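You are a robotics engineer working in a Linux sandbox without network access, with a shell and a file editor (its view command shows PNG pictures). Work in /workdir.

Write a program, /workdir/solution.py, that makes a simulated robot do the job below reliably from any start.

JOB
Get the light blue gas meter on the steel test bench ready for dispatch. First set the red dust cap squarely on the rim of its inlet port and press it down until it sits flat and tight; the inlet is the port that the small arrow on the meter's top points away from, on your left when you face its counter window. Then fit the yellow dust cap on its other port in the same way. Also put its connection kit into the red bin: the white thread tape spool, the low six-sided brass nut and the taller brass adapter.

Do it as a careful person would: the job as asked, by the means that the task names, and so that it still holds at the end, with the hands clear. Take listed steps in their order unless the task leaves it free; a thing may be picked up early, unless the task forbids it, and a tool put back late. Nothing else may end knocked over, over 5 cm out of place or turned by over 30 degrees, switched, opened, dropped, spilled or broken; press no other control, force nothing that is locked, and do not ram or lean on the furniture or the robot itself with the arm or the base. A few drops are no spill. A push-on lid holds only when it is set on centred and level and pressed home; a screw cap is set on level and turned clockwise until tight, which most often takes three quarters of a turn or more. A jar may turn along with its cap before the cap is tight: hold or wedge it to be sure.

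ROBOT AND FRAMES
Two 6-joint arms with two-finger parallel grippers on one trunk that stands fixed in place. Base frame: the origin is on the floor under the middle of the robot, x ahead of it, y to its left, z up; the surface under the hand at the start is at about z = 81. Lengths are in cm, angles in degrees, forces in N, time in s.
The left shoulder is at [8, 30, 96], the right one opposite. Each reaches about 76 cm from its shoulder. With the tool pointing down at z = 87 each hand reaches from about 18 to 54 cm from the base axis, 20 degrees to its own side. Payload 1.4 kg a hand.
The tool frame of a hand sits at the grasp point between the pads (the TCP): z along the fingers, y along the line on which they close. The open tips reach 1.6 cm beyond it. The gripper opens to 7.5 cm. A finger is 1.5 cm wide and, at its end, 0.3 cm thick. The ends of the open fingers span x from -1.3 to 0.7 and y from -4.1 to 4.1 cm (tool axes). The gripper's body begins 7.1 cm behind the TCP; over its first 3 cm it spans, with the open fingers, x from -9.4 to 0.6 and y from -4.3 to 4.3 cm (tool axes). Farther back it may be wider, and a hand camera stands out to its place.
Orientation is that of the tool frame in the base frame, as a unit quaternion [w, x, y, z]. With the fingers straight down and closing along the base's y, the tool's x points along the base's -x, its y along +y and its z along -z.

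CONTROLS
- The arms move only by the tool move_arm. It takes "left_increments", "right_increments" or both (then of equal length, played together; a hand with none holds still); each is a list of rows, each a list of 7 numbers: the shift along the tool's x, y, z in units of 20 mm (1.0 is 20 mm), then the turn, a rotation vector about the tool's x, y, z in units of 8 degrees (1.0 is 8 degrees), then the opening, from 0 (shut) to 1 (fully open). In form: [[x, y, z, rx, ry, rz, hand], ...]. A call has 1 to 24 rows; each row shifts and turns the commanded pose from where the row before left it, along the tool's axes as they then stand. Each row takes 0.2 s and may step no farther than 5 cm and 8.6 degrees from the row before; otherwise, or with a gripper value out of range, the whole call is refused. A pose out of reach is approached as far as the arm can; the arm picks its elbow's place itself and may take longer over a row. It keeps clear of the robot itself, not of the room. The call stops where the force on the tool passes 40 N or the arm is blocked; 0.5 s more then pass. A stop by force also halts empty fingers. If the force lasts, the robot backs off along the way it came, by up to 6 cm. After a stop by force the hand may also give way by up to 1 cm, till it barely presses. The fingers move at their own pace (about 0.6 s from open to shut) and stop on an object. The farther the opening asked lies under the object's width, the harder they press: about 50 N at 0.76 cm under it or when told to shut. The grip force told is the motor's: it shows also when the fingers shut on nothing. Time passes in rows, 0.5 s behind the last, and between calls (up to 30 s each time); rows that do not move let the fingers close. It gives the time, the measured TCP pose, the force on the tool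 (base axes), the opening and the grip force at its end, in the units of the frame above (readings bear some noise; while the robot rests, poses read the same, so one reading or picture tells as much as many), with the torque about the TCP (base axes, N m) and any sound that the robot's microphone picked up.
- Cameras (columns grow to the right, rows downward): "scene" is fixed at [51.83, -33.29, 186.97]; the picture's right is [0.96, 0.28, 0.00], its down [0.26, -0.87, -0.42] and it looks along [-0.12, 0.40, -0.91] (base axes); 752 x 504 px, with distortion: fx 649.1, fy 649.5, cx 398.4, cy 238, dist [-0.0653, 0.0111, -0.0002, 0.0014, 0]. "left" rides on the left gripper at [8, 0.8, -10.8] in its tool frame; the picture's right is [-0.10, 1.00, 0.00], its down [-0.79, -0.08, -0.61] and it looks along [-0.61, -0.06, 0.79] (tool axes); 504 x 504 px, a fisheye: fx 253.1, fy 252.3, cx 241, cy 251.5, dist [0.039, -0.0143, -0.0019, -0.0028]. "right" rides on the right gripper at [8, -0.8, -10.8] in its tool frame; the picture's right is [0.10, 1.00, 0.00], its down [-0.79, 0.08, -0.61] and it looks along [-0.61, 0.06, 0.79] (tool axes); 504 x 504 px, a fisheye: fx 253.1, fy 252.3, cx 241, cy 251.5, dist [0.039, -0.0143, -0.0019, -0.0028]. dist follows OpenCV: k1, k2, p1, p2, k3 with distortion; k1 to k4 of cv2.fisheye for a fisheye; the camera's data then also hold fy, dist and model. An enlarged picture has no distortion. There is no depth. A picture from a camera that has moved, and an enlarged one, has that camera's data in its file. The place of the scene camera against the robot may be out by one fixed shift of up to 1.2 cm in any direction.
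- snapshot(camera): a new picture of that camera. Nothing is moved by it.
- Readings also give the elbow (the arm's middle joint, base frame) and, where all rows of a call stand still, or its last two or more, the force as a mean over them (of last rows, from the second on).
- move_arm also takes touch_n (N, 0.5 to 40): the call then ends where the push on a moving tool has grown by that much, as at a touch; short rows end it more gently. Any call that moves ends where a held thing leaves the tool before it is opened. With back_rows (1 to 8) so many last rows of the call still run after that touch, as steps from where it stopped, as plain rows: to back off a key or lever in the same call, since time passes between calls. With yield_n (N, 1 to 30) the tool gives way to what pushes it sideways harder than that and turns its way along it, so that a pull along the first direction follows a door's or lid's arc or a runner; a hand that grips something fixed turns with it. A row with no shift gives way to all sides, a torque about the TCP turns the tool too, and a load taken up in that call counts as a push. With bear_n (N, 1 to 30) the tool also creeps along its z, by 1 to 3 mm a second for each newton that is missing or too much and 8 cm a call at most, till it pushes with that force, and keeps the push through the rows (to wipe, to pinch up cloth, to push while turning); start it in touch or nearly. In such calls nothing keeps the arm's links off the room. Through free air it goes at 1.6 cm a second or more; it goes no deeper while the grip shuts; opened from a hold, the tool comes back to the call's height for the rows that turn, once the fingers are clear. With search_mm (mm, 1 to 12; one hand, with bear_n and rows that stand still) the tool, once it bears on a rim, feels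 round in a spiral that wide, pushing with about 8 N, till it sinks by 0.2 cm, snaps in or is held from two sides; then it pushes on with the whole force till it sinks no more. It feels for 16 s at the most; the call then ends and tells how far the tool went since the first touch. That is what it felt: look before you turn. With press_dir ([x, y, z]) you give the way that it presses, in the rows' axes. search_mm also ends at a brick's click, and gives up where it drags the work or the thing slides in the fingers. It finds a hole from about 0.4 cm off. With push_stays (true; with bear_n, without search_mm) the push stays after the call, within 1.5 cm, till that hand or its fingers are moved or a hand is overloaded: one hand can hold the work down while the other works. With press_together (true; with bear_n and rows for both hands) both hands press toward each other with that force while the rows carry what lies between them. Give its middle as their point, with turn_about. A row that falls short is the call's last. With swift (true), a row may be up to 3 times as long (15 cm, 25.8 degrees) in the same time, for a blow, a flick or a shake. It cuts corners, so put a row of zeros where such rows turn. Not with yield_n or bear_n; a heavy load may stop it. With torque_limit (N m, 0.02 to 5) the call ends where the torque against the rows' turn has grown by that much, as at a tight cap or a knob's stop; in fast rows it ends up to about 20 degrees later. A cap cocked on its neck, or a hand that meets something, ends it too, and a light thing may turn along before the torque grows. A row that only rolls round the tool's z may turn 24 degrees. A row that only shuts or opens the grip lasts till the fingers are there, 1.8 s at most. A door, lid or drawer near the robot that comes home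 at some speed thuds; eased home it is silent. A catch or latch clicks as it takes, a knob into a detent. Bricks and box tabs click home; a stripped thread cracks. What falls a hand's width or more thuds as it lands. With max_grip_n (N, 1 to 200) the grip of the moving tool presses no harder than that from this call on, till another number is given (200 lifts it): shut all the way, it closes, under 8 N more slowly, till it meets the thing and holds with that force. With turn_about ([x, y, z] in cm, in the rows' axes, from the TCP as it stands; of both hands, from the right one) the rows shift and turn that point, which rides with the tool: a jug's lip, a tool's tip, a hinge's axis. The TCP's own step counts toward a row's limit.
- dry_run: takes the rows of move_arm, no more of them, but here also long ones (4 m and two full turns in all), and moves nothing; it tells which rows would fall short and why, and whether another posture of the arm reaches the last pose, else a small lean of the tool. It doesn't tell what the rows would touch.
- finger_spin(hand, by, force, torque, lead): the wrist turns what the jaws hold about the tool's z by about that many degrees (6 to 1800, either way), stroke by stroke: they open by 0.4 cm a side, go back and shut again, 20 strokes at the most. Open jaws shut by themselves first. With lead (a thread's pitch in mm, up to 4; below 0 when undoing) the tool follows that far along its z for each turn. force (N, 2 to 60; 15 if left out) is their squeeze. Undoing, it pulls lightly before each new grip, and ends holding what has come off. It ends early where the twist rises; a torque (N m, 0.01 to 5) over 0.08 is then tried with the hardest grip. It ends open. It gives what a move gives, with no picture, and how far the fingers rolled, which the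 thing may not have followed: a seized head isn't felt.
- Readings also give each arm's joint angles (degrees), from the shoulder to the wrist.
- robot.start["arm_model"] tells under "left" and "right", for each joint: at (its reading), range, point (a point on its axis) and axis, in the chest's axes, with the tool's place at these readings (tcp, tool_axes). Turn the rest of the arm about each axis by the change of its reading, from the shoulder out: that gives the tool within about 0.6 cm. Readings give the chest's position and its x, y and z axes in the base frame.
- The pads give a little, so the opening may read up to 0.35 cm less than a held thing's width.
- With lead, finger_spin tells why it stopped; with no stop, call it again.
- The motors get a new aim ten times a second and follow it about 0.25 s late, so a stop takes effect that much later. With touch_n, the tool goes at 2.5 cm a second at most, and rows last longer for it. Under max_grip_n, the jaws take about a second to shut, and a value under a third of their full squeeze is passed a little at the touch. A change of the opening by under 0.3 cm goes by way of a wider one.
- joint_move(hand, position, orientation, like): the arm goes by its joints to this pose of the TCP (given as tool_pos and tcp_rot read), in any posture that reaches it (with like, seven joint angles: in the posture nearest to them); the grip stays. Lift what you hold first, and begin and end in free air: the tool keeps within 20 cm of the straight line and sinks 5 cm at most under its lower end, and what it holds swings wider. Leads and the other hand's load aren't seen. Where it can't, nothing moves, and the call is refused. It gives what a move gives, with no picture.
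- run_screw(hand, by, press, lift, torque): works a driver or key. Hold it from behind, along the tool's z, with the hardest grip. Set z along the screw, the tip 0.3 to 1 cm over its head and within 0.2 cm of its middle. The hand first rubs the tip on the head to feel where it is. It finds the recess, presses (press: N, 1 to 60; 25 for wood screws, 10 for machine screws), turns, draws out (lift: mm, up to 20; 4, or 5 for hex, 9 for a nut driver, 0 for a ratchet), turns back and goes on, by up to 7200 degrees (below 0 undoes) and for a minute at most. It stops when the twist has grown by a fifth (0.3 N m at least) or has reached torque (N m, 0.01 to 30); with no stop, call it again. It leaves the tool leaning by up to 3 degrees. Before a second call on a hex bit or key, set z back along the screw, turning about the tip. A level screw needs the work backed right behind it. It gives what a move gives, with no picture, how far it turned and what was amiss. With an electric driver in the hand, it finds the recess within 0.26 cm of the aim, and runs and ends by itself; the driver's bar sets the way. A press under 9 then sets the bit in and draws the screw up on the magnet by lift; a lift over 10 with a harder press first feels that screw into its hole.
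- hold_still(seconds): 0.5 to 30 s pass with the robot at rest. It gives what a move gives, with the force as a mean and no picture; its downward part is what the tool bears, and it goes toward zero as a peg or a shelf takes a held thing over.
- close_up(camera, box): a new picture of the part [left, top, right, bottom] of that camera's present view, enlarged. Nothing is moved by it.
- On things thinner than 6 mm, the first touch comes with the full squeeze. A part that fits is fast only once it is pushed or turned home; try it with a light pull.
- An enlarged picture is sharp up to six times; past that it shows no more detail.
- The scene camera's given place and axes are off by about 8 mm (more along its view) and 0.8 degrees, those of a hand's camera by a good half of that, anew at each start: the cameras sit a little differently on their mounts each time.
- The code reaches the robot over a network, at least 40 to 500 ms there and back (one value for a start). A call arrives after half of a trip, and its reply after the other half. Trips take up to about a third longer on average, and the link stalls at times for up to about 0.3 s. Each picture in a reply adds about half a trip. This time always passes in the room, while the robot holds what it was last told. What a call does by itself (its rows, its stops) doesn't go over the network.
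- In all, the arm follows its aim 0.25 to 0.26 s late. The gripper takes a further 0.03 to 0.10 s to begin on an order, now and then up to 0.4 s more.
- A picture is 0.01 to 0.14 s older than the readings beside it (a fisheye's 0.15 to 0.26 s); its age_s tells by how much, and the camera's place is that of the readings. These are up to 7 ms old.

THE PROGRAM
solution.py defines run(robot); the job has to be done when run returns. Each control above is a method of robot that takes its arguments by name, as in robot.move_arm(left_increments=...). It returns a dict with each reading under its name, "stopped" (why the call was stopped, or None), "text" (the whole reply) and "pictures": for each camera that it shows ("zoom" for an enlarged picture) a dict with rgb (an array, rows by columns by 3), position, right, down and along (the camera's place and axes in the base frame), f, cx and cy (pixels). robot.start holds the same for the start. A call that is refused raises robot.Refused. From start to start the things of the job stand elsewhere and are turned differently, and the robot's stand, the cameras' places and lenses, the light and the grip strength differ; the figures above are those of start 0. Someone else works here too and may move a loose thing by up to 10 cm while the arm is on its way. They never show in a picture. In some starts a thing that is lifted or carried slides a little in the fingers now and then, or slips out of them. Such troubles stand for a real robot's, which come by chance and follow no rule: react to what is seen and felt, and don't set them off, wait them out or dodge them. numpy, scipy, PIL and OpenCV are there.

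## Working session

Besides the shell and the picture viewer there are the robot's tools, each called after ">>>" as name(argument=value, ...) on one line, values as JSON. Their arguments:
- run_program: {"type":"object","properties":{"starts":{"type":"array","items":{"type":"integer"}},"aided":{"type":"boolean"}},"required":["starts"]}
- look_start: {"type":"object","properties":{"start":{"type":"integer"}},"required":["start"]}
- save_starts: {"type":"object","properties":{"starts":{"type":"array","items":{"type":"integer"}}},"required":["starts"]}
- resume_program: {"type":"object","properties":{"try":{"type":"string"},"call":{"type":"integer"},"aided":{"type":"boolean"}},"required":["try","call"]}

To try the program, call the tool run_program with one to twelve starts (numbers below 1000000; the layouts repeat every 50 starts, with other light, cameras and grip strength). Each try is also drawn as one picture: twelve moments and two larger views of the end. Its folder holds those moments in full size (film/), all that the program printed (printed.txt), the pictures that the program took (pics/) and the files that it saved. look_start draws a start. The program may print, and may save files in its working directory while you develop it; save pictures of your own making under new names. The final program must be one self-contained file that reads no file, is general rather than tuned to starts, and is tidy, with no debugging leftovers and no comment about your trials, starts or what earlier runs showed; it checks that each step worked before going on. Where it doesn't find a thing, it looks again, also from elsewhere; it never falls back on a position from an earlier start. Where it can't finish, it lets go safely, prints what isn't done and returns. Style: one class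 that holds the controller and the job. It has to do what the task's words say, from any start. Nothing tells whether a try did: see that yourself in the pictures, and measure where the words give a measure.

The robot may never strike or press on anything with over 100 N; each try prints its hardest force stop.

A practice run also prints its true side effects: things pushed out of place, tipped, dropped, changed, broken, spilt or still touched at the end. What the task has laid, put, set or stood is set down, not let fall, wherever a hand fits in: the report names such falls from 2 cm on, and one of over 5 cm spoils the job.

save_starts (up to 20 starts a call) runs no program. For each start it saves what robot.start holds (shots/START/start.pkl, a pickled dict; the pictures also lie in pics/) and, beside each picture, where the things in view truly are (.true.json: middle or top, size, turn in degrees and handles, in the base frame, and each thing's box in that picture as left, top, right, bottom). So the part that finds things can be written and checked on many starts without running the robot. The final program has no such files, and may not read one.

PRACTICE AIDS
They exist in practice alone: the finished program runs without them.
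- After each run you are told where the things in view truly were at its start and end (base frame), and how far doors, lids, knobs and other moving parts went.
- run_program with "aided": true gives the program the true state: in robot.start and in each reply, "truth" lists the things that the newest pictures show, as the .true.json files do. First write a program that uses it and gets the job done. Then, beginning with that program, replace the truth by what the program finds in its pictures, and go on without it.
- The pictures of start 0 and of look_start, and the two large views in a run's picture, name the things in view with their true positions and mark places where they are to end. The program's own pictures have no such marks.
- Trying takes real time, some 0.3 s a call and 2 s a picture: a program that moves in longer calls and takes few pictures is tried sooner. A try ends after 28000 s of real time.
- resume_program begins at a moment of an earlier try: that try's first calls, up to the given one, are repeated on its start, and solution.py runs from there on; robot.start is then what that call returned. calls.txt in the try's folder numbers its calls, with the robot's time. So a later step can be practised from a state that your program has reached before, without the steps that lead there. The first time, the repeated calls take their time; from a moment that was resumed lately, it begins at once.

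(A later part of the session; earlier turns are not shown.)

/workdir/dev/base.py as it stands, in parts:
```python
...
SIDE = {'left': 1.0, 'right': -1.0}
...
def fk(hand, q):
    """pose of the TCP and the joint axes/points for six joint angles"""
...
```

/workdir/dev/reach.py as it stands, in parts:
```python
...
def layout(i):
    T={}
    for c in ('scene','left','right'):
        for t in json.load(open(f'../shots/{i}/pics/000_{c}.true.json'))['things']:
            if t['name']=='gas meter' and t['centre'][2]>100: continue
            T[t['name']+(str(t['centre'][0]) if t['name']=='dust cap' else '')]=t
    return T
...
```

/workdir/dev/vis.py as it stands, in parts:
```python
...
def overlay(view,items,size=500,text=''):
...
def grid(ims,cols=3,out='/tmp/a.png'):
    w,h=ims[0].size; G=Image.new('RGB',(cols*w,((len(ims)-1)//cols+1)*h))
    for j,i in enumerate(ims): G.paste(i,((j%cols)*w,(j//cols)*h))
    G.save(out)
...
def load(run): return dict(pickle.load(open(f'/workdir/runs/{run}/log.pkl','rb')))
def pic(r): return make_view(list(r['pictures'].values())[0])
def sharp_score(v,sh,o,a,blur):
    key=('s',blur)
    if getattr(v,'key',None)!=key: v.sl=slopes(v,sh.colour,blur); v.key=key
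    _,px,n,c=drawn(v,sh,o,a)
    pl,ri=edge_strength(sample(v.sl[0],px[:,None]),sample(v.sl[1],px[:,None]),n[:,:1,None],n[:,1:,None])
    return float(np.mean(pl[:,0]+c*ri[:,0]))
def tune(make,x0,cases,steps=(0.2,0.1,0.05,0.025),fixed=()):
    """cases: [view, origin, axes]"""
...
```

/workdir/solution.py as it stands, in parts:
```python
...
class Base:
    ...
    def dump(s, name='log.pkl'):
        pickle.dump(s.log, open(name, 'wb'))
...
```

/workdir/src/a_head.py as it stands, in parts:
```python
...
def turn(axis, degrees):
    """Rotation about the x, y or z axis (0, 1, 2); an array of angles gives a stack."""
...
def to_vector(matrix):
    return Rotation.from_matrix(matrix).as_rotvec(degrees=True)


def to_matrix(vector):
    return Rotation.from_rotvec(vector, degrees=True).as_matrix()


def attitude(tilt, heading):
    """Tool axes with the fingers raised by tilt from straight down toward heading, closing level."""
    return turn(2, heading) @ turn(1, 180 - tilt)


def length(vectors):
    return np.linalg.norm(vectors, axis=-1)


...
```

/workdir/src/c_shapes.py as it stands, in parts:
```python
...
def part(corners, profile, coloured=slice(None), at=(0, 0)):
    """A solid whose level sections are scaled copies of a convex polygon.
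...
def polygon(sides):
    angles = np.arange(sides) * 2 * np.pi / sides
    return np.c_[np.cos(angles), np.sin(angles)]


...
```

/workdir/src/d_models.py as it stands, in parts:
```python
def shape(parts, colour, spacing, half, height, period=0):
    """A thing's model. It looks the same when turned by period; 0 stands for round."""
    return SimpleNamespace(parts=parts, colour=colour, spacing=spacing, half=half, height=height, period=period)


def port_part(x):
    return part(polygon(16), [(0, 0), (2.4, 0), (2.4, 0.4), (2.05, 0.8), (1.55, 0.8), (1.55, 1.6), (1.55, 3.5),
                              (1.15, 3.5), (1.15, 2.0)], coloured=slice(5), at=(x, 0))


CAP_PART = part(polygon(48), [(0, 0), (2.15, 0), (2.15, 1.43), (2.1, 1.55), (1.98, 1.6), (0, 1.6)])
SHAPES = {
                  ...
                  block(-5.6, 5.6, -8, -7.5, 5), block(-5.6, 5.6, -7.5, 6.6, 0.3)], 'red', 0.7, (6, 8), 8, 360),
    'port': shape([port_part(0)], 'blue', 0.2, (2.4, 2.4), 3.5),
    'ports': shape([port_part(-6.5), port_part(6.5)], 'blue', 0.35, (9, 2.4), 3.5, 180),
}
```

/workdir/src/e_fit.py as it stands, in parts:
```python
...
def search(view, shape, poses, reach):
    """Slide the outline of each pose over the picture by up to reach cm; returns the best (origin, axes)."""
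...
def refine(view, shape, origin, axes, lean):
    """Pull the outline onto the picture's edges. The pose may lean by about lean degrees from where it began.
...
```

View /tmp/a.png

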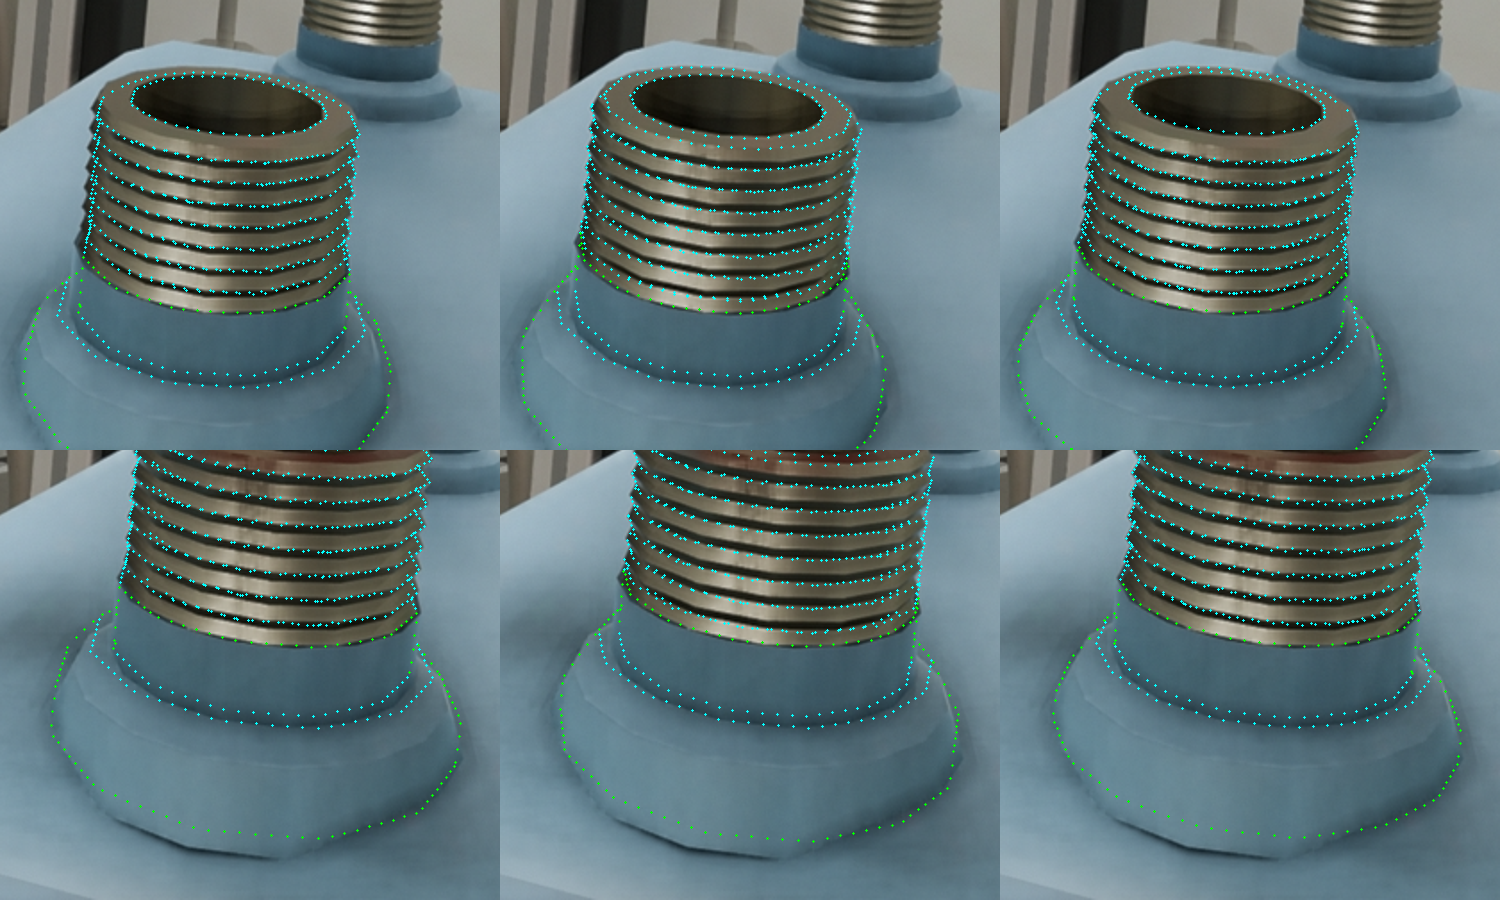

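```bash
cd /workdir; cat > /tmp/t3.py <<'E'
import sys,time; sys.path.insert(0,'/workdir/dev')
from vis import *
def port(x,n=14):
    r0,z0,r1,z1,r2,z2,rr,rc,zc,pitch,low,r4,rt=x
    prof=[(0, 0), (r0, 0), (r1, z0), (r2, z1), (r2, z2)]
    for k in range(6,-1,-1): prof+=[(rr,zc-k*pitch-low),(rc,zc-k*pitch)]
    prof+=[(rt,3.5),(r4,3.5),(r4,2.0)]
    return shape([part(polygon(n), prof, coloured=slice(4))],'blue',0.15,(2,2),3.5)
ims=[]
L3=load('003_start0')
x0=[2.45,0.6,2.1,0.9,1.7,1.62,1.5,1.66,3.33,0.25,0.08,1.24,1.55]
V=[pic(L3[k]) for k in ('p0','p1','p2','p3')]
res=[]
for n in (10,12,14,16):
  out=[]
  for ph in np.arange(0,1,0.125):
    sc=[]
    for v in V[:2]:
        o=np.array([45.5,-7.05,106.35]); sh=port(x0,n)
        f=refine(v,sh,*search(v,sh,[(v.eye+(o-v.eye)*s,to_matrix([1.6,-0.3,0])@turn(2,16+ph*360/n)) for s in (0.98,1,1.02)],0.25),4)
        sc.append(sharp_score(v,sh,f.origin,f.axes,1))
    out.append(np.mean(sc)); res.append((out[-1],n,ph))
  print(n,np.array(out).round(3)*100)
_,n,ph=max(res)
cases=[]
for v in V:
    o=np.array([45.5,-7.05,106.35])
    cases.append([v,*search(v,port(x0,n),[(v.eye+(o-v.eye)*s,to_matrix([1.6,-0.3,0])@turn(2,16+ph*360/n)) for s in (0.98,1,1.02)],0.3)])
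x=tune(lambda x:port(x,n),x0,cases,(0.04,0.02,0.01),(4,9))
for v,o,a in cases[::3]: ims.append(overlay(v,[(port(x,n),o,a)],1500).crop((330,750,1130,1500)))
for v,o,a in cases: print(o,to_vector(a@turn(2,-16)))
grid(ims,2)
E
python /tmp/t3.py
```

```text
10 [52.3 52.  48.6 49.9 51.7 52.9 53.4 53.3]
12 [53.8 57.1 56.6 56.5 56.9 55.9 53.3 52.8]
14 [55.8 57.9 59.6 60.  57.4 58.7 56.9 54.9]
16 [60.3 58.8 58.6 57.6 56.5 57.8 59.9 61.1]
0.04 [2.45 0.6  2.1  0.94 1.7  1.62 1.5  1.66 3.33 0.25 0.08 1.24 1.63] 0.616
0.02 [2.45 0.6  2.1  0.94 1.7  1.62 1.5  1.66 3.33 0.25 0.08 1.24 1.65] 0.617
0.01 [2.45 0.6  2.1  0.94 1.7  1.62 1.49 1.67 3.33 0.25 0.08 1.24 1.65] 0.618
[ 45.66  -6.94 106.28] [ 1.42  0.08 19.69]
[ 45.59  -6.99 106.24] [ 1.36  0.02 19.7 ]
[ 45.58  -7.02 106.31] [ 1.56  0.18 19.7 ]
[ 45.59  -7.1  106.36] [ 1.76  0.1  19.7 ]
```

View /tmp/a.png

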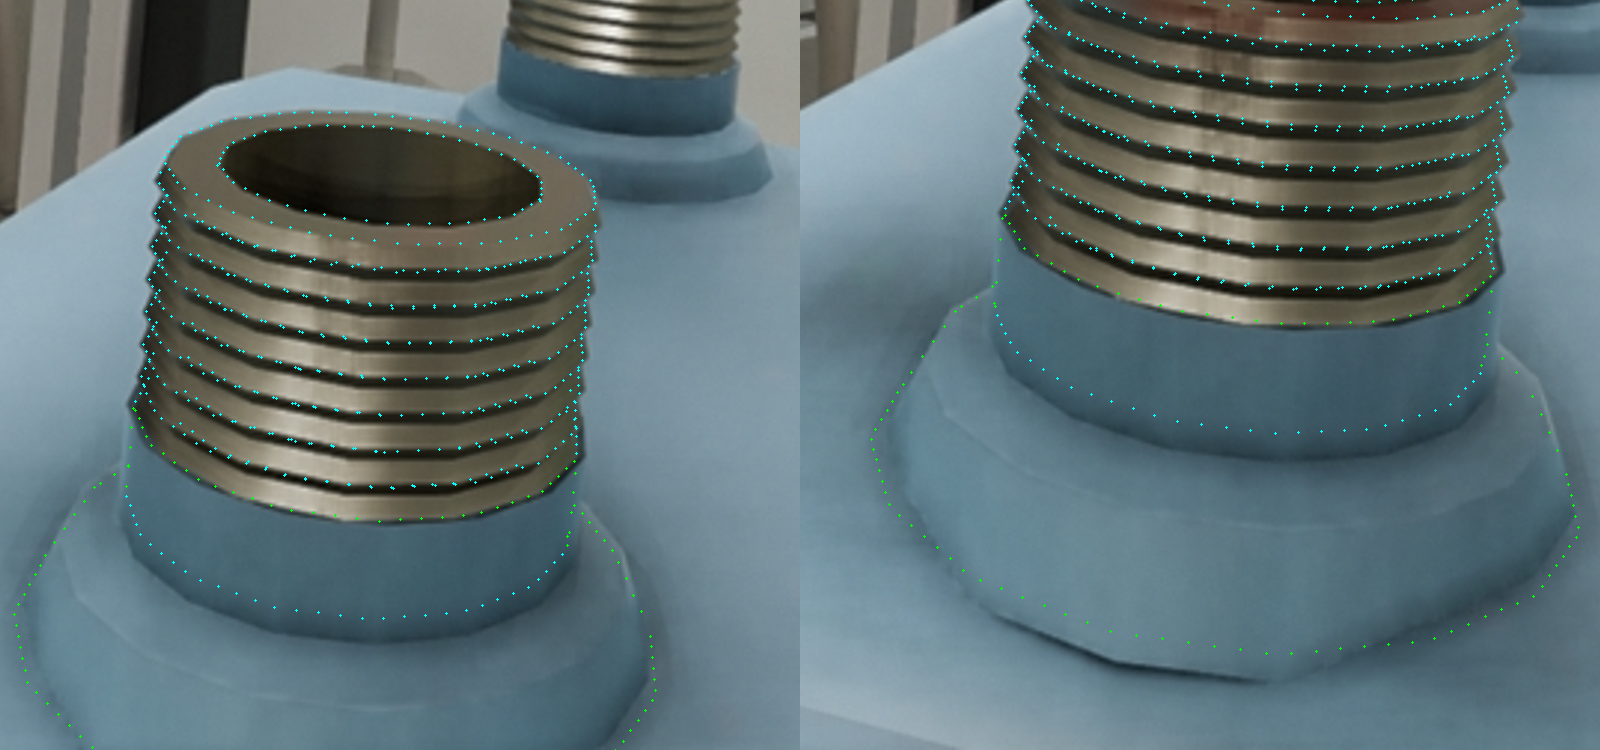

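```bash
cd /workdir; cat > /tmp/t3.py <<'E'
import sys,time; sys.path.insert(0,'/workdir/dev')
from vis import *
def port(x,n=14):
    r0,z0,r1,z1,r2,z2,rr,rc,zc,zb,low,r4,rt=x
    prof=[(0, 0), (r0, 0), (r1, z0), (r2, z1), (r2, z2)]
    for z in np.linspace(zb,zc,7): prof+=[(rr,z-low),(rc,z)]
    prof+=[(rt,3.5),(r4,3.5),(r4,2.0)]
    return shape([part(polygon(n), prof, coloured=slice(4))],'blue',0.15,(2,2),3.5)
ims=[]
L3=load('003_start0')
x0=[2.35,0.62,2.08,0.82,1.7,1.66,1.5,1.65,3.34,1.88,0.08,1.2,1.55]
V=[pic(L3[k]) for k in ('p0','p1','p2','p3')]
cases=[]
for v in V:
    o=np.array([45.15,-7.4,106.4])
    cases.append([v,*search(v,port(x0),[(v.eye+(o-v.eye)*s,to_matrix([1.5,0,0])@turn(2,16+10)) for s in (0.99,1,1.01)],0.3)])
x=tune(port,x0,cases,(0.02,0.02,0.01),(4,))
for v,o,a in cases[::3]: ims.append(overlay(v,[(port(x),o,a)],1500).crop((330,750,1130,1500)))
for v,o,a in cases: print(o,to_vector(a@turn(2,-16)))
grid(ims,2)
E
python /tmp/t3.py
```

```text
0.02 [2.39 0.62 2.06 0.82 1.7  1.68 1.48 1.65 3.34 1.88 0.08 1.2  1.61] 0.638
0.02 [2.39 0.62 2.06 0.82 1.7  1.68 1.48 1.65 3.34 1.88 0.08 1.2  1.61] 0.637
0.01 [2.39 0.61 2.06 0.82 1.7  1.67 1.48 1.66 3.35 1.88 0.08 1.21 1.61] 0.649
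[ 45.42  -7.1  106.37] [ 1.38 -0.15 10.  ]
[ 45.37  -7.1  106.33] [ 1.56 -0.17 10.  ]
[ 45.38  -7.15 106.38] [ 1.52 -0.19 10.  ]
[ 45.41  -7.22 106.43] [ 1.87 -0.8   9.99]
```

View /tmp/a.png

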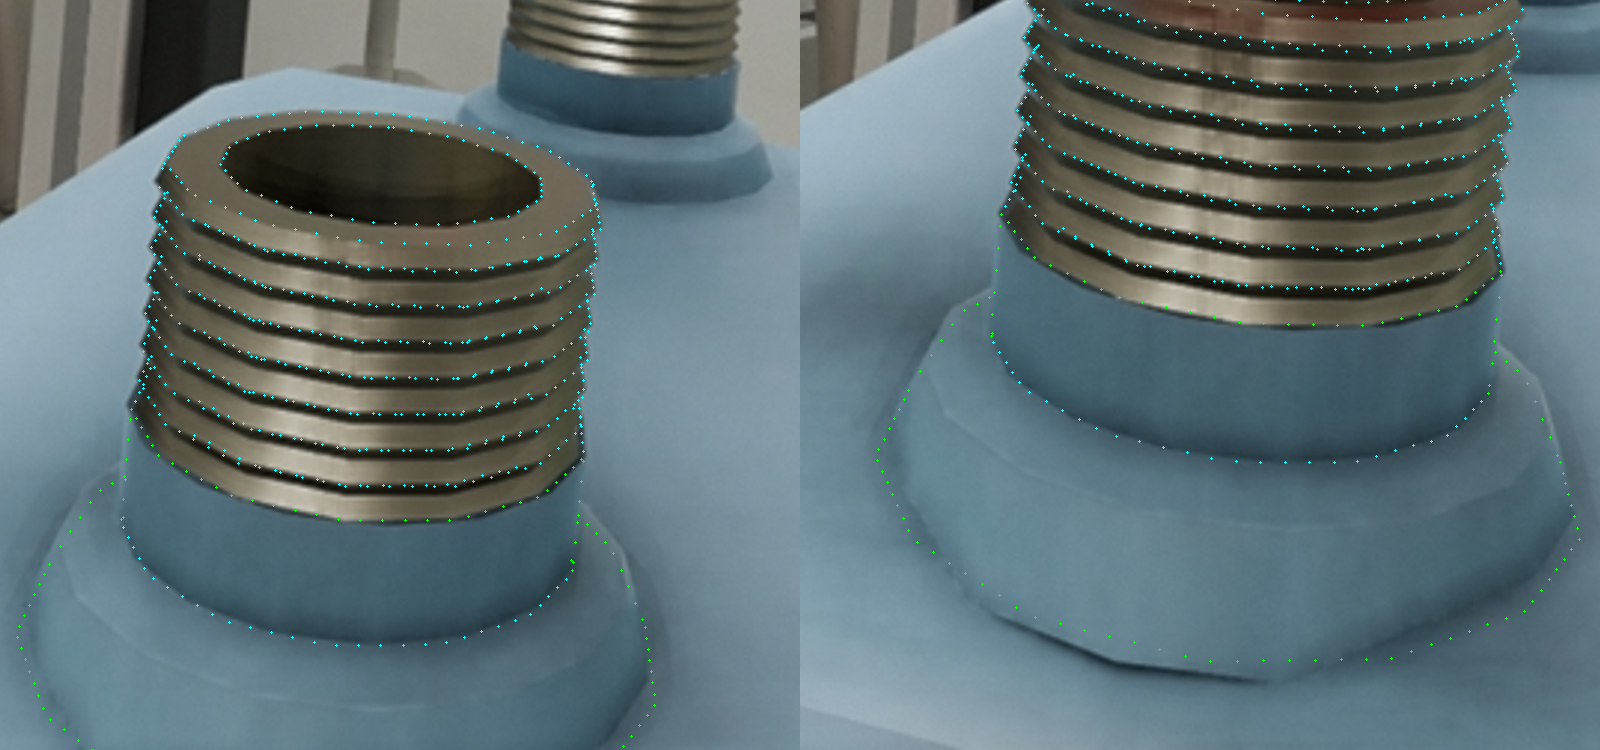

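```bash
cd /workdir; python - <<'E'
s=open('src/d_models.py').read()
a=s.index('def port_part'); b=s.index('CAP_PART =')
s=s[:a]+'''def port_part(x, threaded):
    """A port from the meter's top to its rim: blue boss and neck, then the steel thread."""
    crests = [ring for z in np.linspace(1.88, 3.35, 7) for ring in ((1.48, z - 0.08), (1.66, z))]
    profile = [(0, 0), (2.39, 0), (2.06, 0.61), (1.7, 0.82), (1.7, 1.67), *(crests if threaded else []),
               (1.61, 3.5), (1.21, 3.5), (1.21, 2.0)]
    return part(polygon(14)[:, ::-1] * [-1, 1], np.array(profile) * 0.98, coloured=slice(4), at=(x, 0))


'''+s[b:]
s=s.replace("""    'port': shape([port_part(0)], 'blue', 0.2, (2.4, 2.4), 3.5),
    'ports': shape([port_part(-6.5), port_part(6.5)], 'blue', 0.35, (9, 2.4), 3.5, 180),""","""    'meter': shape([port_part(-6.5, False), port_part(6.5, False)], 'blue', 0.35, (10, 7), 3.5, 180),
    'port': shape([port_part(0, False)], 'blue', 0.2, (2.4, 2.4), 3.5),
    'thread': shape([port_part(0, True)], 'blue', 0.12, (2.4, 2.4), 3.5),""")
open('src/d_models.py','w').write(s)
E
cat > src/f_arm.py <<'E'

# ---------------------------------------------------------------- the arms and their room

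JOINT_LOW = np.array([-140, -88, 14, -88, 2, -118])
JOINT_HIGH = np.array([140, 118, 175, 88, 178, 118])
JOINT_RESERVE = np.array([5, 5, 20, 6, 8, 8])
STIFFNESS = np.array([80, 80, 80, 10, 10, 10])  # N m per radian
WRIST_TO_TCP = np.array([4.4, 0, 16.63])
TIP_CORNER = np.array([0.65, 0, 1.6])  # the corner of the fingertips that is lowest when the tool is tilted


def forward(hand, joints):
    """Tool pose for six joint angles (or a stack of them), with each joint's axis and a point on it."""
    s = SIDE[hand]
    q = np.moveaxis(joints, -1, 0)
    frame = turn(2, -s * q[0])
    point = np.broadcast_to([6, 30 * s, 96], frame.shape[:-1])
    axes, points = [-s * frame[..., 2]], [point]
    for link, axis, sign, angle in (([2, 0, 0], 1, 1, q[1]), ([0, 0, 26.4], 1, 1, q[2]), ([-6, 0, 24.5], 1, 1, q[3]),
                                    ([0, 0, 7.4], 0, -s, q[4] - 90), ([0, 0, 0], 2, -s, q[5])):
        point = point + frame @ link
        axes.append(sign * frame[..., axis])
        points.append(point)
        frame = frame @ turn(axis, sign * angle)
    return point + frame @ WRIST_TO_TCP, frame, np.stack(axes, -2), np.stack(points, -2)


def inverse(hand, position, frame):
    """Joint angles for a tool pose (or a stack of them); a pose out of reach gives a stretched elbow."""
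    s = SIDE[hand]
    x, y, z = np.moveaxis(position - frame @ WRIST_TO_TCP - [6, 30 * s, 96], -1, 0)
    azimuth = np.degrees(np.arctan2(y, x))
    wrist = turn(2, -azimuth) @ frame
    pitch = np.arctan2(wrist[..., 0, 2], wrist[..., 2, 2]) % (2 * np.pi)
    yaw, roll = -np.arcsin(wrist[..., 1, 2]), np.arctan2(wrist[..., 1, 0], wrist[..., 1, 1])
    out, up = np.hypot(x, y) - 2 - 7.4 * np.sin(pitch), z - 7.4 * np.cos(pitch)
    bend = np.arccos(np.clip((out ** 2 + up ** 2 - 26.4 ** 2 - 25.22 ** 2) / (2 * 26.4 * 25.22), -1, 1))
    shoulder = np.arctan2(out, up) - np.arctan2(25.22 * np.sin(bend), 26.4 + 25.22 * np.cos(bend))
    shoulder, elbow = np.degrees(shoulder), np.degrees(bend) + 13.76
    return np.stack([-s * azimuth, shoulder, elbow, np.degrees(pitch) - shoulder - elbow,
                     90 - s * np.degrees(yaw), -s * np.degrees(roll)], -1)


def reachable(joints, reserve=1.0):
    return np.all((joints > JOINT_LOW + reserve * JOINT_RESERVE) & (joints < JOINT_HIGH - reserve * 6), -1)


def hand_spheres(hand, opening):
    """Spheres (x, y, z, radius) in the tool frame that stand for the gripper and its camera."""
    chains = [[(-4.4, 0, -10.5, 3.2), (-4.4, 0, -16.6, 3.5), (-7, 0, -18, 4)],
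              [(1, 0, -12.1, 0.7), (8, 0.8 * SIDE[hand], -12.1, 0.7)], [(8.8, 0.9 * SIDE[hand], -11.8, 1.6)] * 2]
    for s in (1, -1):
        sections = [(0.15, 1.45, 0.15), (0.3, 0, 0.3), (0.65, -2, 0.65), (1.1, -4, 1.1), (2.3, -6.3, 1.3)]
        for edge in ([0.5, 0.35, 0, -0.45, -0.6], [-0.45, -1.8, -3.5, -5.2, -8.2]):
            chains.append([(x, s * (opening / 2 + y), z, r) for x, (y, z, r) in zip(edge, sections)])
        chains.append([(-0.6, s * (opening / 2 + 2.3), -6.3, 1.3), (-8.2, s * (opening / 2 + 2.3), -6.3, 1.3)])
        chains.append([(-0.3, 0, -8, 0.9), (-0.3, s * 3.4, -8, 0.9), (-0.3, s * 3.4, -10, 0.9), (-8.5, s * 3.4, -9, 0.9)])
    spheres = []
    for chain in map(np.array, chains):
        for a, b in zip(chain, chain[1:]):
            spheres.append(np.linspace(a, b, int(length(b - a) / max(0.9, 1.3 * a[3])) + 1, endpoint=False))
        spheres.append(chain[-1:])
    return np.vstack(spheres)


def solid(centre, half, low, high, yaw=0.0, corner=0.0):
    """An upright box with rounded corners, as an obstacle."""
    return np.array([*centre[:2], (low + high) / 2, half[0] - corner, half[1] - corner, (high - low) / 2, yaw, corner])


def distance_to(solids, points):
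    nearest = np.full(points.shape[:-1], 99, np.float32)
    px, py, pz = np.moveaxis(points.astype(np.float32), -1, 0)
    for x, y, z, half_x, half_y, half_z, yaw, corner in np.array(solids, np.float32):
        cos, sin = np.cos(np.radians(yaw)), np.sin(np.radians(yaw))
        u, v = np.abs((px - x) * cos + (py - y) * sin) - half_x, np.abs((py - y) * cos - (px - x) * sin) - half_y
        out = np.hypot(np.maximum(u, 0), np.maximum(v, 0)) + np.minimum(np.maximum(u, v), 0) - corner
        up = np.abs(pz - z) - half_z
        nearest = np.minimum(nearest, np.hypot(np.maximum(out, 0), np.maximum(up, 0)) + np.minimum(np.maximum(out, up), 0))
    return nearest


def clearance(hand, joints, spheres, solids, forearm=True):
    """Least distance of the spheres, and of the forearm, from the solids for each set of joint angles."""
    position, frame, _, points = forward(hand, joints)
    centres = position[..., None, :] + spheres[:, :3] @ np.swapaxes(frame, -1, -2)
    gap = (distance_to(solids, centres) - spheres[:, 3]).min(-1)
    if forearm:
        links = np.moveaxis(np.linspace(points[..., 2, :], points[..., 3, :], 6), 0, -2)
        gap = np.minimum(gap, distance_to(solids, links).min(-1) - 4.5)
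    return gap


def joint_path(waypoints, step):
    """Joint angles along straight legs between waypoints, the tool moving about step cm from one to the next."""
    legs = []
    for a, b in zip(waypoints, waypoints[1:]):
        travel = length((b - a) * [0.9, 0.9, 0.75, 0.45, 0.35, 0.3])
        legs.append(np.linspace(a, b, int(travel / step) + 2)[1:])
    return np.vstack(legs)


def plan_path(hand, start, goal, spheres, solids, margin):
    """Waypoints of a short way that keeps the margin, except close to ends that lie nearer; None if none is found."""
    ends = np.array([start, goal])
    gaps, places = clearance(hand, ends, spheres, solids), forward(hand, ends)[0]

    def free(waypoints):
        path = joint_path(waypoints, 2.0)
        needed = np.minimum(margin, (gaps - 0.3 + 0.3 * length(forward(hand, path)[0][:, None] - places)).min(1))
        return np.all(clearance(hand, path, spheres, solids) > needed)

    if free(ends):
        return ends
    generator = np.random.default_rng(0)
    for count, spread in ((1, 8), (1, 16), (2, 12), (1, 30), (2, 25), (2, 40)):
        shares = np.sort(generator.random((400, count, 1)), 1)
        vias = start + shares * (goal - start) + generator.normal(0, spread, (400, count, 6)) * [0.7, 1, 1, 1, 0.5, 0.2]
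        vias = vias[reachable(vias, 0.5).all(1) & (clearance(hand, vias, spheres, solids) > margin).all(1)]
        routes = [np.vstack([start, via, goal]) for via in vias]
        for route in sorted(routes, key=lambda route: len(joint_path(route, 1.0)))[:80]:
            if free(route):
                return route
    return None

E
cat > /tmp/t6.py <<'E'
import sys,time; sys.path.insert(0,'/workdir/dev')
from vis import *
import base,os; os.chdir('/workdir/dev')
from reach import layout
q=np.array([10,20,70,30,80,12.])
for h in SIDE:
    p,R,ax,pt=forward(h,q); b=base.fk(h,q); print(np.abs(p-b[0]).max(),np.abs(ax-b[2]).max(),np.abs(pt-b[3]).max(),inverse(h,p,R),len(hand_spheres(h,7.5)))
def meter_solids(c,yaw):
    Y=turn(2,yaw)
    return [solid(c,(10,7),81,105.5,yaw,1.5),solid(c,(10.7,7.7),90.5,93.5,yaw),solid(c+Y@[0,-9,0],(7,2),94.5,103.3,yaw)]
T_,H_=np.meshgrid(np.arange(35,86,2.5),np.arange(-90,91,4.),indexing='ij'); F=attitude(T_,H_)
for i in range(20):
    T=layout(i); m=T['gas meter']; yaw=m['yaw']; c=np.array(m['centre'])+turn(2,yaw)@[0,1.6,14]
    for sgn in (-1,1):
        p=c+turn(2,yaw)@[6.5*sgn,0,0]; o=2*c-p
        S=meter_solids(c,yaw)+[solid(o,(2.2,2.2),105,109.4,0,2.2)]
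        txt=''
        for h in ('right','left'):
            tip=p+[0,0,-1.15]+turn(2,H_)@[0.6,0,0]
            pos=tip-F@TIP_CORNER
            Q=inverse(h,pos,F); ok=reachable(Q)&reachable(inverse(h,pos+[0,0,3],F),0.5)
            cl=np.where(ok,clearance(h,Q,hand_spheres(h,5.5),S),-9)
            best=cl.max(1); good=np.where(best>1.5)[0]
            k=good[0] if len(good) else best[:19].argmax()
            txt+=f' | {h[0]} tilt {T_[k,0]:4.1f} hd {H_[k,cl[k].argmax()]:4.0f} j5 {Q[k,cl[k].argmax(),4]:4.0f} cl {best[k]:4.1f}'+('!' if not len(good) or T_[k,0]>76 else ' ')
        print(f'{i:2d}',p[:2].round(0),f'yaw {yaw:5.0f}',txt)
E
python /tmp/t6.py
```

```text
0.0 2.220446049250313e-16 0.0 [10.   20.01 69.98 30.01 80.   12.  ] 105
0.0 2.220446049250313e-16 0.0 [10.   20.01 69.98 30.01 80.   12.  ] 105
 0 [45. -7.] yaw    16  | r tilt 35.0 hd   22 j5   95 cl  2.4  | l tilt 50.0 hd  -62 j5   73 cl  2.4 
 0 [58. -4.] yaw    16  | r tilt 55.0 hd   34 j5   83 cl  1.8  | l tilt 62.5 hd  -46 j5   75 cl  2.4 
 1 [55. -9.] yaw    76  | r tilt 47.5 hd   34 j5   81 cl  2.4  | l tilt 62.5 hd  -46 j5   81 cl  2.4 
 1 [58.  4.] yaw    76  | r tilt 62.5 hd   22 j5  102 cl  2.4  | l tilt 57.5 hd   -6 j5  112 cl  2.4 
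 2 [69. -1.] yaw  -179  | r tilt 82.5 hd   54 j5   52 cl  2.0! | l tilt 80.0 hd  -26 j5   91 cl -1.8!
 2 [56. -1.] yaw  -179  | r tilt 55.0 hd   14 j5  106 cl  2.4  | l tilt 57.5 hd  -18 j5  105 cl  2.4 
 3 [57. -6.] yaw   160  | r tilt 52.5 hd   34 j5   81 cl  2.4  | l tilt 65.0 hd  -54 j5   68 cl  0.6!
 3 [45. -2.] yaw   160  | r tilt 40.0 hd   22 j5  100 cl  2.4  | l tilt 42.5 hd  -30 j5   97 cl  2.4 
 4 [58. -7.] yaw   -62  | r tilt 52.5 hd   18 j5   96 cl  2.4  | l tilt 65.0 hd  -42 j5   83 cl  2.4 
 4 [ 64. -19.] yaw   -62  | r tilt 57.5 hd   26 j5   74 cl  2.4  | l tilt 35.0 hd  -90 j5   63 cl -9.0!
 5 [60. -5.] yaw   -90  | r tilt 57.5 hd   22 j5   93 cl  2.4  | l tilt 67.5 hd  -50 j5   70 cl  2.4 
 5 [ 60. -18.] yaw   -90  | r tilt 52.5 hd   -6 j5  108 cl  2.4  | l tilt 35.0 hd  -90 j5   63 cl -9.0!
 6 [64. -8.] yaw   157  | r tilt 62.5 hd   30 j5   79 cl  2.4  | l tilt 80.0 hd  -50 j5   69 cl -1.8!
 6 [52. -3.] yaw   157  | r tilt 47.5 hd   26 j5   94 cl  2.4  | l tilt 55.0 hd  -54 j5   71 cl  2.4 
 7 [60. -4.] yaw   -90  | r tilt 60.0 hd   42 j5   72 cl  2.4  | l tilt 65.0 hd  -38 j5   83 cl  2.4 
 7 [ 60. -17.] yaw   -90  | r tilt 52.5 hd   30 j5   74 cl  2.4  | l tilt 35.0 hd  -90 j5   63 cl -9.0!
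 8 [ 48. -20.] yaw    92  | r tilt 35.0 hd   38 j5   74 cl  2.4  | l tilt 70.0 hd  -34 j5  109 cl  2.4 
 8 [48. -7.] yaw    92  | r tilt 40.0 hd    6 j5  107 cl  2.4  | l tilt 52.5 hd  -58 j5   74 cl  2.4 
 9 [57.  9.] yaw  -106  | r tilt 65.0 hd   30 j5   98 cl  1.2! | l tilt 52.5 hd   -2 j5  110 cl  2.4 
 9 [53. -4.] yaw  -106  | r tilt 50.0 hd   10 j5  107 cl  2.4  | l tilt 55.0 hd  -38 j5   88 cl  2.4 
10 [66. -4.] yaw   -92  | r tilt 67.5 hd   14 j5  101 cl  2.1  | l tilt 75.0 hd  -18 j5  105 cl  2.4 
10 [ 65. -17.] yaw   -92  | r tilt 60.0 hd   -2 j5  106 cl  2.4  | l tilt 35.0 hd  -90 j5   62 cl -9.0!
11 [59. -6.] yaw   -71  | r tilt 55.0 hd   14 j5  101 cl  2.4  | l tilt 65.0 hd  -26 j5  100 cl  2.4 
11 [ 63. -18.] yaw   -71  | r tilt 55.0 hd    6 j5   96 cl  2.4  | l tilt 35.0 hd  -90 j5   63 cl -9.0!
12 [57. -4.] yaw  -136  | r tilt 55.0 hd   18 j5   99 cl  1.8  | l tilt 62.5 hd  -14 j5  111 cl  2.4 
12 [ 48. -13.] yaw  -136  | r tilt 35.0 hd   30 j5   85 cl  2.4  | l tilt 60.0 hd  -26 j5  111 cl  2.4 
13 [62. -1.] yaw   167  | r tilt 65.0 hd   42 j5   73 cl  2.4  | l tilt 70.0 hd  -50 j5   65 cl -0.1!
13 [50.  2.] yaw   167  | r tilt 50.0 hd   54 j5   73 cl  2.4  | l tilt 47.5 hd  -54 j5   72 cl  2.4 
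14 [ 47. -12.] yaw    47  | r tilt 35.0 hd    6 j5  102 cl  2.4  | l tilt 55.0 hd  -50 j5   86 cl  2.4 
14 [56. -2.] yaw    47  | r tilt 55.0 hd   10 j5  109 cl  2.0  | l tilt 57.5 hd  -18 j5  106 cl  2.4 
15 [58.  2.] yaw  -158  | r tilt 67.5 hd   62 j5   54 cl  1.7  | l tilt 57.5 hd  -34 j5   84 cl  2.4 
15 [46. -3.] yaw  -158  | r tilt 40.0 hd   22 j5   99 cl  2.4  | l tilt 47.5 hd  -18 j5  109 cl  2.4 
16 [43. -8.] yaw   -12  | r tilt 35.0 hd    6 j5  106 cl  2.4  | l tilt 47.5 hd  -58 j5   79 cl  2.4 
16 [ 56. -10.] yaw   -12  | r tilt 50.0 hd   42 j5   71 cl  2.4  | l tilt 67.5 hd  -54 j5   72 cl  2.0 
17 [50. -9.] yaw    52  | r tilt 42.5 hd    2 j5  108 cl  2.4  | l tilt 57.5 hd  -58 j5   72 cl  2.4 
17 [58.  1.] yaw    52  | r tilt 65.0 hd    2 j5  123 cl  2.4  | l tilt 57.5 hd  -22 j5   97 cl  2.4 
18 [ 64. -19.] yaw   180  | r tilt 60.0 hd   38 j5   61 cl  2.0  | l tilt 35.0 hd  -90 j5   63 cl -9.0!
18 [ 50. -19.] yaw   180  | r tilt 37.5 hd   38 j5   73 cl  2.4  | l tilt 70.0 hd  -54 j5   83 cl  2.4 
19 [51. -6.] yaw    44  | r tilt 45.0 hd   10 j5  106 cl  2.4  | l tilt 55.0 hd  -22 j5  107 cl  2.4 
19 [60.  3.] yaw    44  | r tilt 75.0 hd   -6 j5  136 cl  1.9  | l tilt 60.0 hd  -42 j5   73 cl  2.4 
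```

```bash
cd /workdir
cat > dev/e6.py <<'E'
import pickle
class T:
    def __init__(s,robot):
        s.robot=robot; s.reading=robot.start; s.aim={h:s.joints(h) for h in SIDE}; s.edge={}
    def pose(s,h):
        w,x,y,z=s.reading[h+'_tcp_rot']; return np.array(s.reading[h+'_tool_pos']),Rotation.from_quat([x,y,z,w]).as_matrix()
    def joints(s,h): return inverse(h,*s.pose(h))
    def play(s,h,path):
        p,F=forward(h,np.vstack([s.aim[h],path]))[:2]
        rows=np.c_[np.einsum('nji,nj->ni',F[:-1],np.diff(p,axis=0))/2,to_vector(np.swapaxes(F[:-1],1,2)@F[1:])/8,np.ones(len(path))].tolist()
        for k in range(0,len(rows),24):
            s.reading=s.robot.move_arm(**{h+'_increments':rows[k:k+24]}); assert not s.reading['stopped'],s.reading['stopped']
        s.aim[h]=path[-1]
    def go(s,h,p,F): s.play(h,joint_path([s.aim[h],inverse(h,np.array(p,float),F)],2.3))
    def creep(s,h,P,F,mode,log):
        B=np.array([0.22,0.55,0.45,0.3,0.3,0.25]); out=[]; boost=np.zeros(6); last=None
        for it in range(10):
            q=s.joints(h); p,R,ax,pts=forward(h,q); e=P-p
            out.append('%.0f/%.0f'%(100*length(e[:2]),100*e[2]))
            if length(e[:2])<0.05 and abs(e[2])<0.12: break
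            lead=s.aim[h]-q
            if mode==0 or it==0: dq=inverse(h,P,F)-q
            else:
                J=np.r_[np.radians(np.cross(ax,p-pts)).T*np.array([1,1,0.5])[:,None],ax.T*0.03]; b=np.r_[e*[1,1,0.5],to_vector(F@R.T)*0.03]
                w=np.full(6,0.05)
                for k in range(2):
                    dq=np.linalg.solve(J.T@J+np.diag(w**2),J.T@b)
                    if k==0: w=np.where(dq*lead<0,0.15,0.04)
            d=np.sign(dq); act=np.abs(dq)>0.025
            if last is not None: stuck=(np.abs(q-last[0])<0.3*np.abs(last[1]))&(d==np.sign(last[1]))
            else: stuck=np.zeros(6,bool)
            new=d*np.maximum(d*lead+stuck*0.25*B,B*(0.5 if it else 0.8))
            aim=np.where(act,q+new+dq*(0.85 if it else 1),s.aim[h])
            last=(q,dq); a0=s.aim[h]
            path=joint_path([a0,aim],1.0)
            if mode==2: path=np.linspace(a0,aim,max(3,len(path))+1)[1:]
            s.play(h,path); log.append((mode,it,q,a0,aim,s.joints(h),dq))
        return ' '.join(out)+' rot %.1f'%length(to_vector(F@s.pose(h)[1].T))
def run(robot):
    t=T(robot); h='right'; log=[]; rng=np.random.default_rng(0)
    t.go(h,[36,-36,100],attitude(10,0)); t.go(h,[44,-34,116],attitude(65,0))
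    for P,F in (([50,-30,112],attitude(50,10)),([70,-15,117],attitude(75,20))):
        t.go(h,P,F)
        for k in range(18):
            Q=np.array(P)+rng.uniform(-0.5,0.5,3)*[1,1,0]+[0,0,(k%2)*2.0]
            print(k%3,t.creep(h,Q,F,k%3,log))
    pickle.dump(log,open('log.pkl','wb'))
E
cat src/[a-f]_*.py dev/e6.py > solution.py
```

```text
(no output)
```

>>> run_program(starts=[17], aided=true)

```text
start 17: the program crashed; ended at 355 s after 231 calls; force stops 0; side effects: meter is still touched; picture: runs/011_start17/film.png
truly, at the start (base frame, cm): gas meter middle [55.5, -4.7, 95.0], turned 52.0 degrees; thread tape middle [49.0, 16.1, 81.7], turned 42.0 degrees; flat-cell bin middle [60.2, 20.0, 85.0], turned 0.0 degrees; union nut middle [50.2, 29.1, 81.9], turned 92.0 degrees; brass adapter middle [52.8, 41.7, 83.0], turned 165.0 degrees; dust cap middle [51.0, -32.0, 81.8], turned -90.0 degrees; dust cap middle [53.0, -26.0, 81.8], turned -90.0 degrees; clamp button middle [44.6, 42.5, 76.7], slid to -0.0 (shut 0.0, open 0.4); flow nozzle middle [70.7, 31.0, 83.1], turned -90.0 degrees; flow nozzle middle [70.2, 24.0, 83.1], turned -70.0 degrees; left flap latch middle [46.4, 36.8, 58.4], slid to 0.0 (shut 0.0, open 2.0); worn gasket middle [69.7, 14.0, 81.1], turned -90.0 degrees; jack knob middle [74.5, -23.0, 85.2], turned to 1079.3 degrees (shut 0.0, open 1080.0); blanking cap middle [75.0, -42.0, 81.3], turned -90.0 degrees; gasket middle [71.2, -6.0, 81.1], turned -90.0 degrees; pipe clamp middle [74.9, -51.2, 81.7], turned 110.0 degrees
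truly, at the end (base frame, cm): gas meter middle [55.3, -4.7, 95.0], turned 51.0 degrees; thread tape middle [49.0, 16.1, 81.7], turned 42.0 degrees; flat-cell bin middle [60.2, 20.0, 85.0], turned 0.0 degrees; union nut middle [50.2, 29.1, 81.9], turned 92.0 degrees; brass adapter middle [52.8, 41.7, 83.0], turned 165.0 degrees; clamp button middle [44.6, 42.5, 76.7], slid to -0.0 (shut 0.0, open 0.4); pipe sealing head middle [80.5, -23.0, 119.6], slid to 0.33 (shut 0.0, open 0.9); gas meter middle [87.0, -24.5, 104.0], turned 0.0 degrees; flow nozzle middle [70.7, 31.0, 83.1], turned -90.0 degrees; flow nozzle middle [70.2, 24.0, 83.1], turned -70.0 degrees; left flap latch middle [46.4, 36.8, 58.4], slid to 0.0 (shut 0.0, open 2.0); jack knob middle [74.5, -23.0, 85.2], turned to 1079.3 degrees (shut 0.0, open 1080.0); worn gasket middle [69.7, 14.0, 81.1], turned -90.0 degrees; gasket middle [71.2, -6.0, 81.1], turned -90.0 degrees; jack plate middle [87.0, -23.0, 89.7], slid to 2.4 (shut 0.0, open 2.4); jack link middle [87.0, -15.8, 86.2], turned to -0.0 degrees (shut -10.0, open 1.0)
truly, parts that move: clamp button slides from 0 (shut) to 4 (open) mm: -0 at the start, -0 to -0 on the way, -0 at the end; left flap latch slides from 0 (shut) to 20 (open) mm: 0 at the start, 0 to 0 on the way, 0 at the end; jack knob turns from 0 (shut) to 1080 (open) degrees: 1079.3 at the start, 1079.3 to 1079.3 on the way, 1079.3 at the end; pipe sealing head slides from 0 (shut) to 9 (open) mm: 3.3 at the start, 3.3 to 3.3 on the way, 3.3 at the end; pick-up head turns from 0 (shut) to 50 (open) degrees: 0 at the start, 0 to 0 on the way, 0 at the end; jack plate slides from 0 (shut) to 24 (open) mm: 24 at the start, 24 to 24 on the way, 24 at the end; jack link turns from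 -10 (shut) to 1 (open) degrees: -0 at the start, -0 to -0 on the way, -0 at the end; jack link turns from -10 (shut) to 1 (open) degrees: -0 at the start, -0 to -0 on the way, -0 at the end
0 30/-4 10/-1 2/1 rot 0.3
1 83/201 10/14 5/-16 4/-13 6/19 6/16 5/-1 rot 0.5
2 57/-201 2/11 rot 0.3
0 35/211 10/6 12/-1 2/14 7/-4 6/-3 7/-3 7/-3 17/1 7/6 rot 0.1
1 73/-210 11/24 3/1 rot 0.2
2 106/201 11/25 16/-42 5/7 rot 0.4
0 43/-193 5/23 4/7 rot 0.3
1 28/207 14/8 9/-14 3/-3 rot 0.4
2 58/-203 5/20 3/9 rot 0.3
0 50/209 11/11 7/-9 10/11 16/16 11/20 9/-3 10/-14 3/-9 rot 0.3
1 44/-209 7/31 4/15 4/17 6/-15 8/8 3/9 rot 0.5
2 14/209 8/10 12/-47 9/-27 7/-12 5/12 4/4 rot 0.3
0 45/-196 4/18 13/-19 3/-22 7/-10 5/-7 rot 0.2
1 35/193 12/3 9/-0 9/-1 10/-1 5/1 rot 0.4
2 29/-199 6/-6 16/32 11/34 11/13 4/-41 7/-7 4/-5 rot 0.3
0 34/195 10/2 5/-3 rot 0.2
1 102/-203 7/17 8/11 5/-4 3/3 rot 0.0
2 18/203 12/1 12/-24 4/-12 6/25 6/18 7/-8 7/-9 10/3 10/-1 rot 0.3
0 68/-50 31/74 32/71 33/-24 31/12 124/-220 87/-60 68/133 134/135 377/273 rot 0.5
1 1181/1071 3486/2891 3485/2874 3507/2738 3568/1735 2949/-2525 2554/-2488 2121/-2191 1896/-2078 1757/-1943 rot 117.9
2 1666/-2112 1813/-2179 1608/-2178 1624/-2236 1618/-2248 1605/-2296 1621/-2323 1585/-2314 1559/-2301 1574/-2320 rot 113.4
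0 1631/-2154 2266/-2263 2383/-2303 2255/-2228 1160/-2413 2304/-2496 1699/-3085 1779/-3077 1726/-3059 1560/-2991 rot 78.1
Traceback (most recent call last):
  File "solution.py", line 491, in run
    print(k%3,t.creep(h,Q,F,k%3,log))
              ~~~~~~~^^^^^^^^^^^^^^^
  File "solution.py", line 482, in creep
    s.play(h,path); log.append((mode,it,q,a0,aim,s.joints(h),dq))
    ~~~~~~^^^^^^^^
  File "solution.py", line 457, in play
    s.reading=s.robot.move_arm(**{h+'_increments':rows[k:k+24]}); assert not s.reading['stopped'],s.reading['stopped']
                                                                         ^^^^^^^^^^^^^^^^^^^^^^^^
AssertionError: stopped in row 24 (right hand): the arm was blocked (hand on something outside); the commanded pose is now the measured one
```

```bash
cd /workdir; sed -n 100,125p runs/011_start17/calls.txt | cut -c1-260; python - <<'E'
import sys; sys.path.insert(0,'/workdir/dev')
from vis import *
for dz in (0,2): print(inverse('right',np.array([70,-15,117.+dz]),attitude(75,20)))
from base import *
print(pickle.load(open('/workdir/shots/0/start.pkl','rb'))['arm_model']['right'])
E
```

```text
100 138.0 s move_arm
101 143.4 s move_arm
102 148.8 s move_arm
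103 153.6 s move_arm
104 154.4 s move_arm
105 155.2 s move_arm
106 155.9 s move_arm
107 156.9 s move_arm
108 158.3 s move_arm
109 159.1 s move_arm
110 160.1 s move_arm
111 165.5 s move_arm
112 168.2 s move_arm
113 173.6 s move_arm
114 179.0 s move_arm
115 184.4 s move_arm
116 189.8 s move_arm
117 195.2 s move_arm
118 196.4 s move_arm
119 197.2 s move_arm
120 198.0 s move_arm
121 198.8 s move_arm
122 199.6 s move_arm
123 200.3 s move_arm
124 201.1 s move_arm
125 201.9 s move_arm
[11.2  53.01 13.76 38.4  81.5  -2.29]
[11.2  51.3  13.76 40.11 81.5  -2.29]
{'at': [0.35, 26.79, 0.0, 93.27, 59.84, 90.4, -0.24], 'range': [[-148.0, 173.0], [-88.0, 118.0], [0.0, 0.0], [2.0, 175.0], [-88.0, 88.0], [2.0, 178.0], [-118.0, 118.0]], 'point': [[6.0, -30.0, -4.09], [8.0, -29.99, 0.0], [8.0, -29.99, 0.0], [19.9, -29.91, 23.57], [44.11, -29.77, 16.49], [48.07, -29.75, 9.09], [44.13, -29.79, 5.56]], 'axis': [[0.0, 0.0, 1.0], [-0.0061, 1.0, 0.0], [0.0, 0.0, 0.0], [-0.0061, 1.0, 0.0], [-0.0061, 1.0, 0.0], [-1.0, -0.0061, -0.0018], [0.0018, -0.0069, -1.0]], 'slides': [False, False, False, False, False, False, False], 'tcp': [39.75, -29.93, -7.55], 'tool_axes': [[-0.9999, -0.0103, -0.0017], [-0.0103, 0.9999, -0.0069], [0.0018, -0.0069, -1.0]]}
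```

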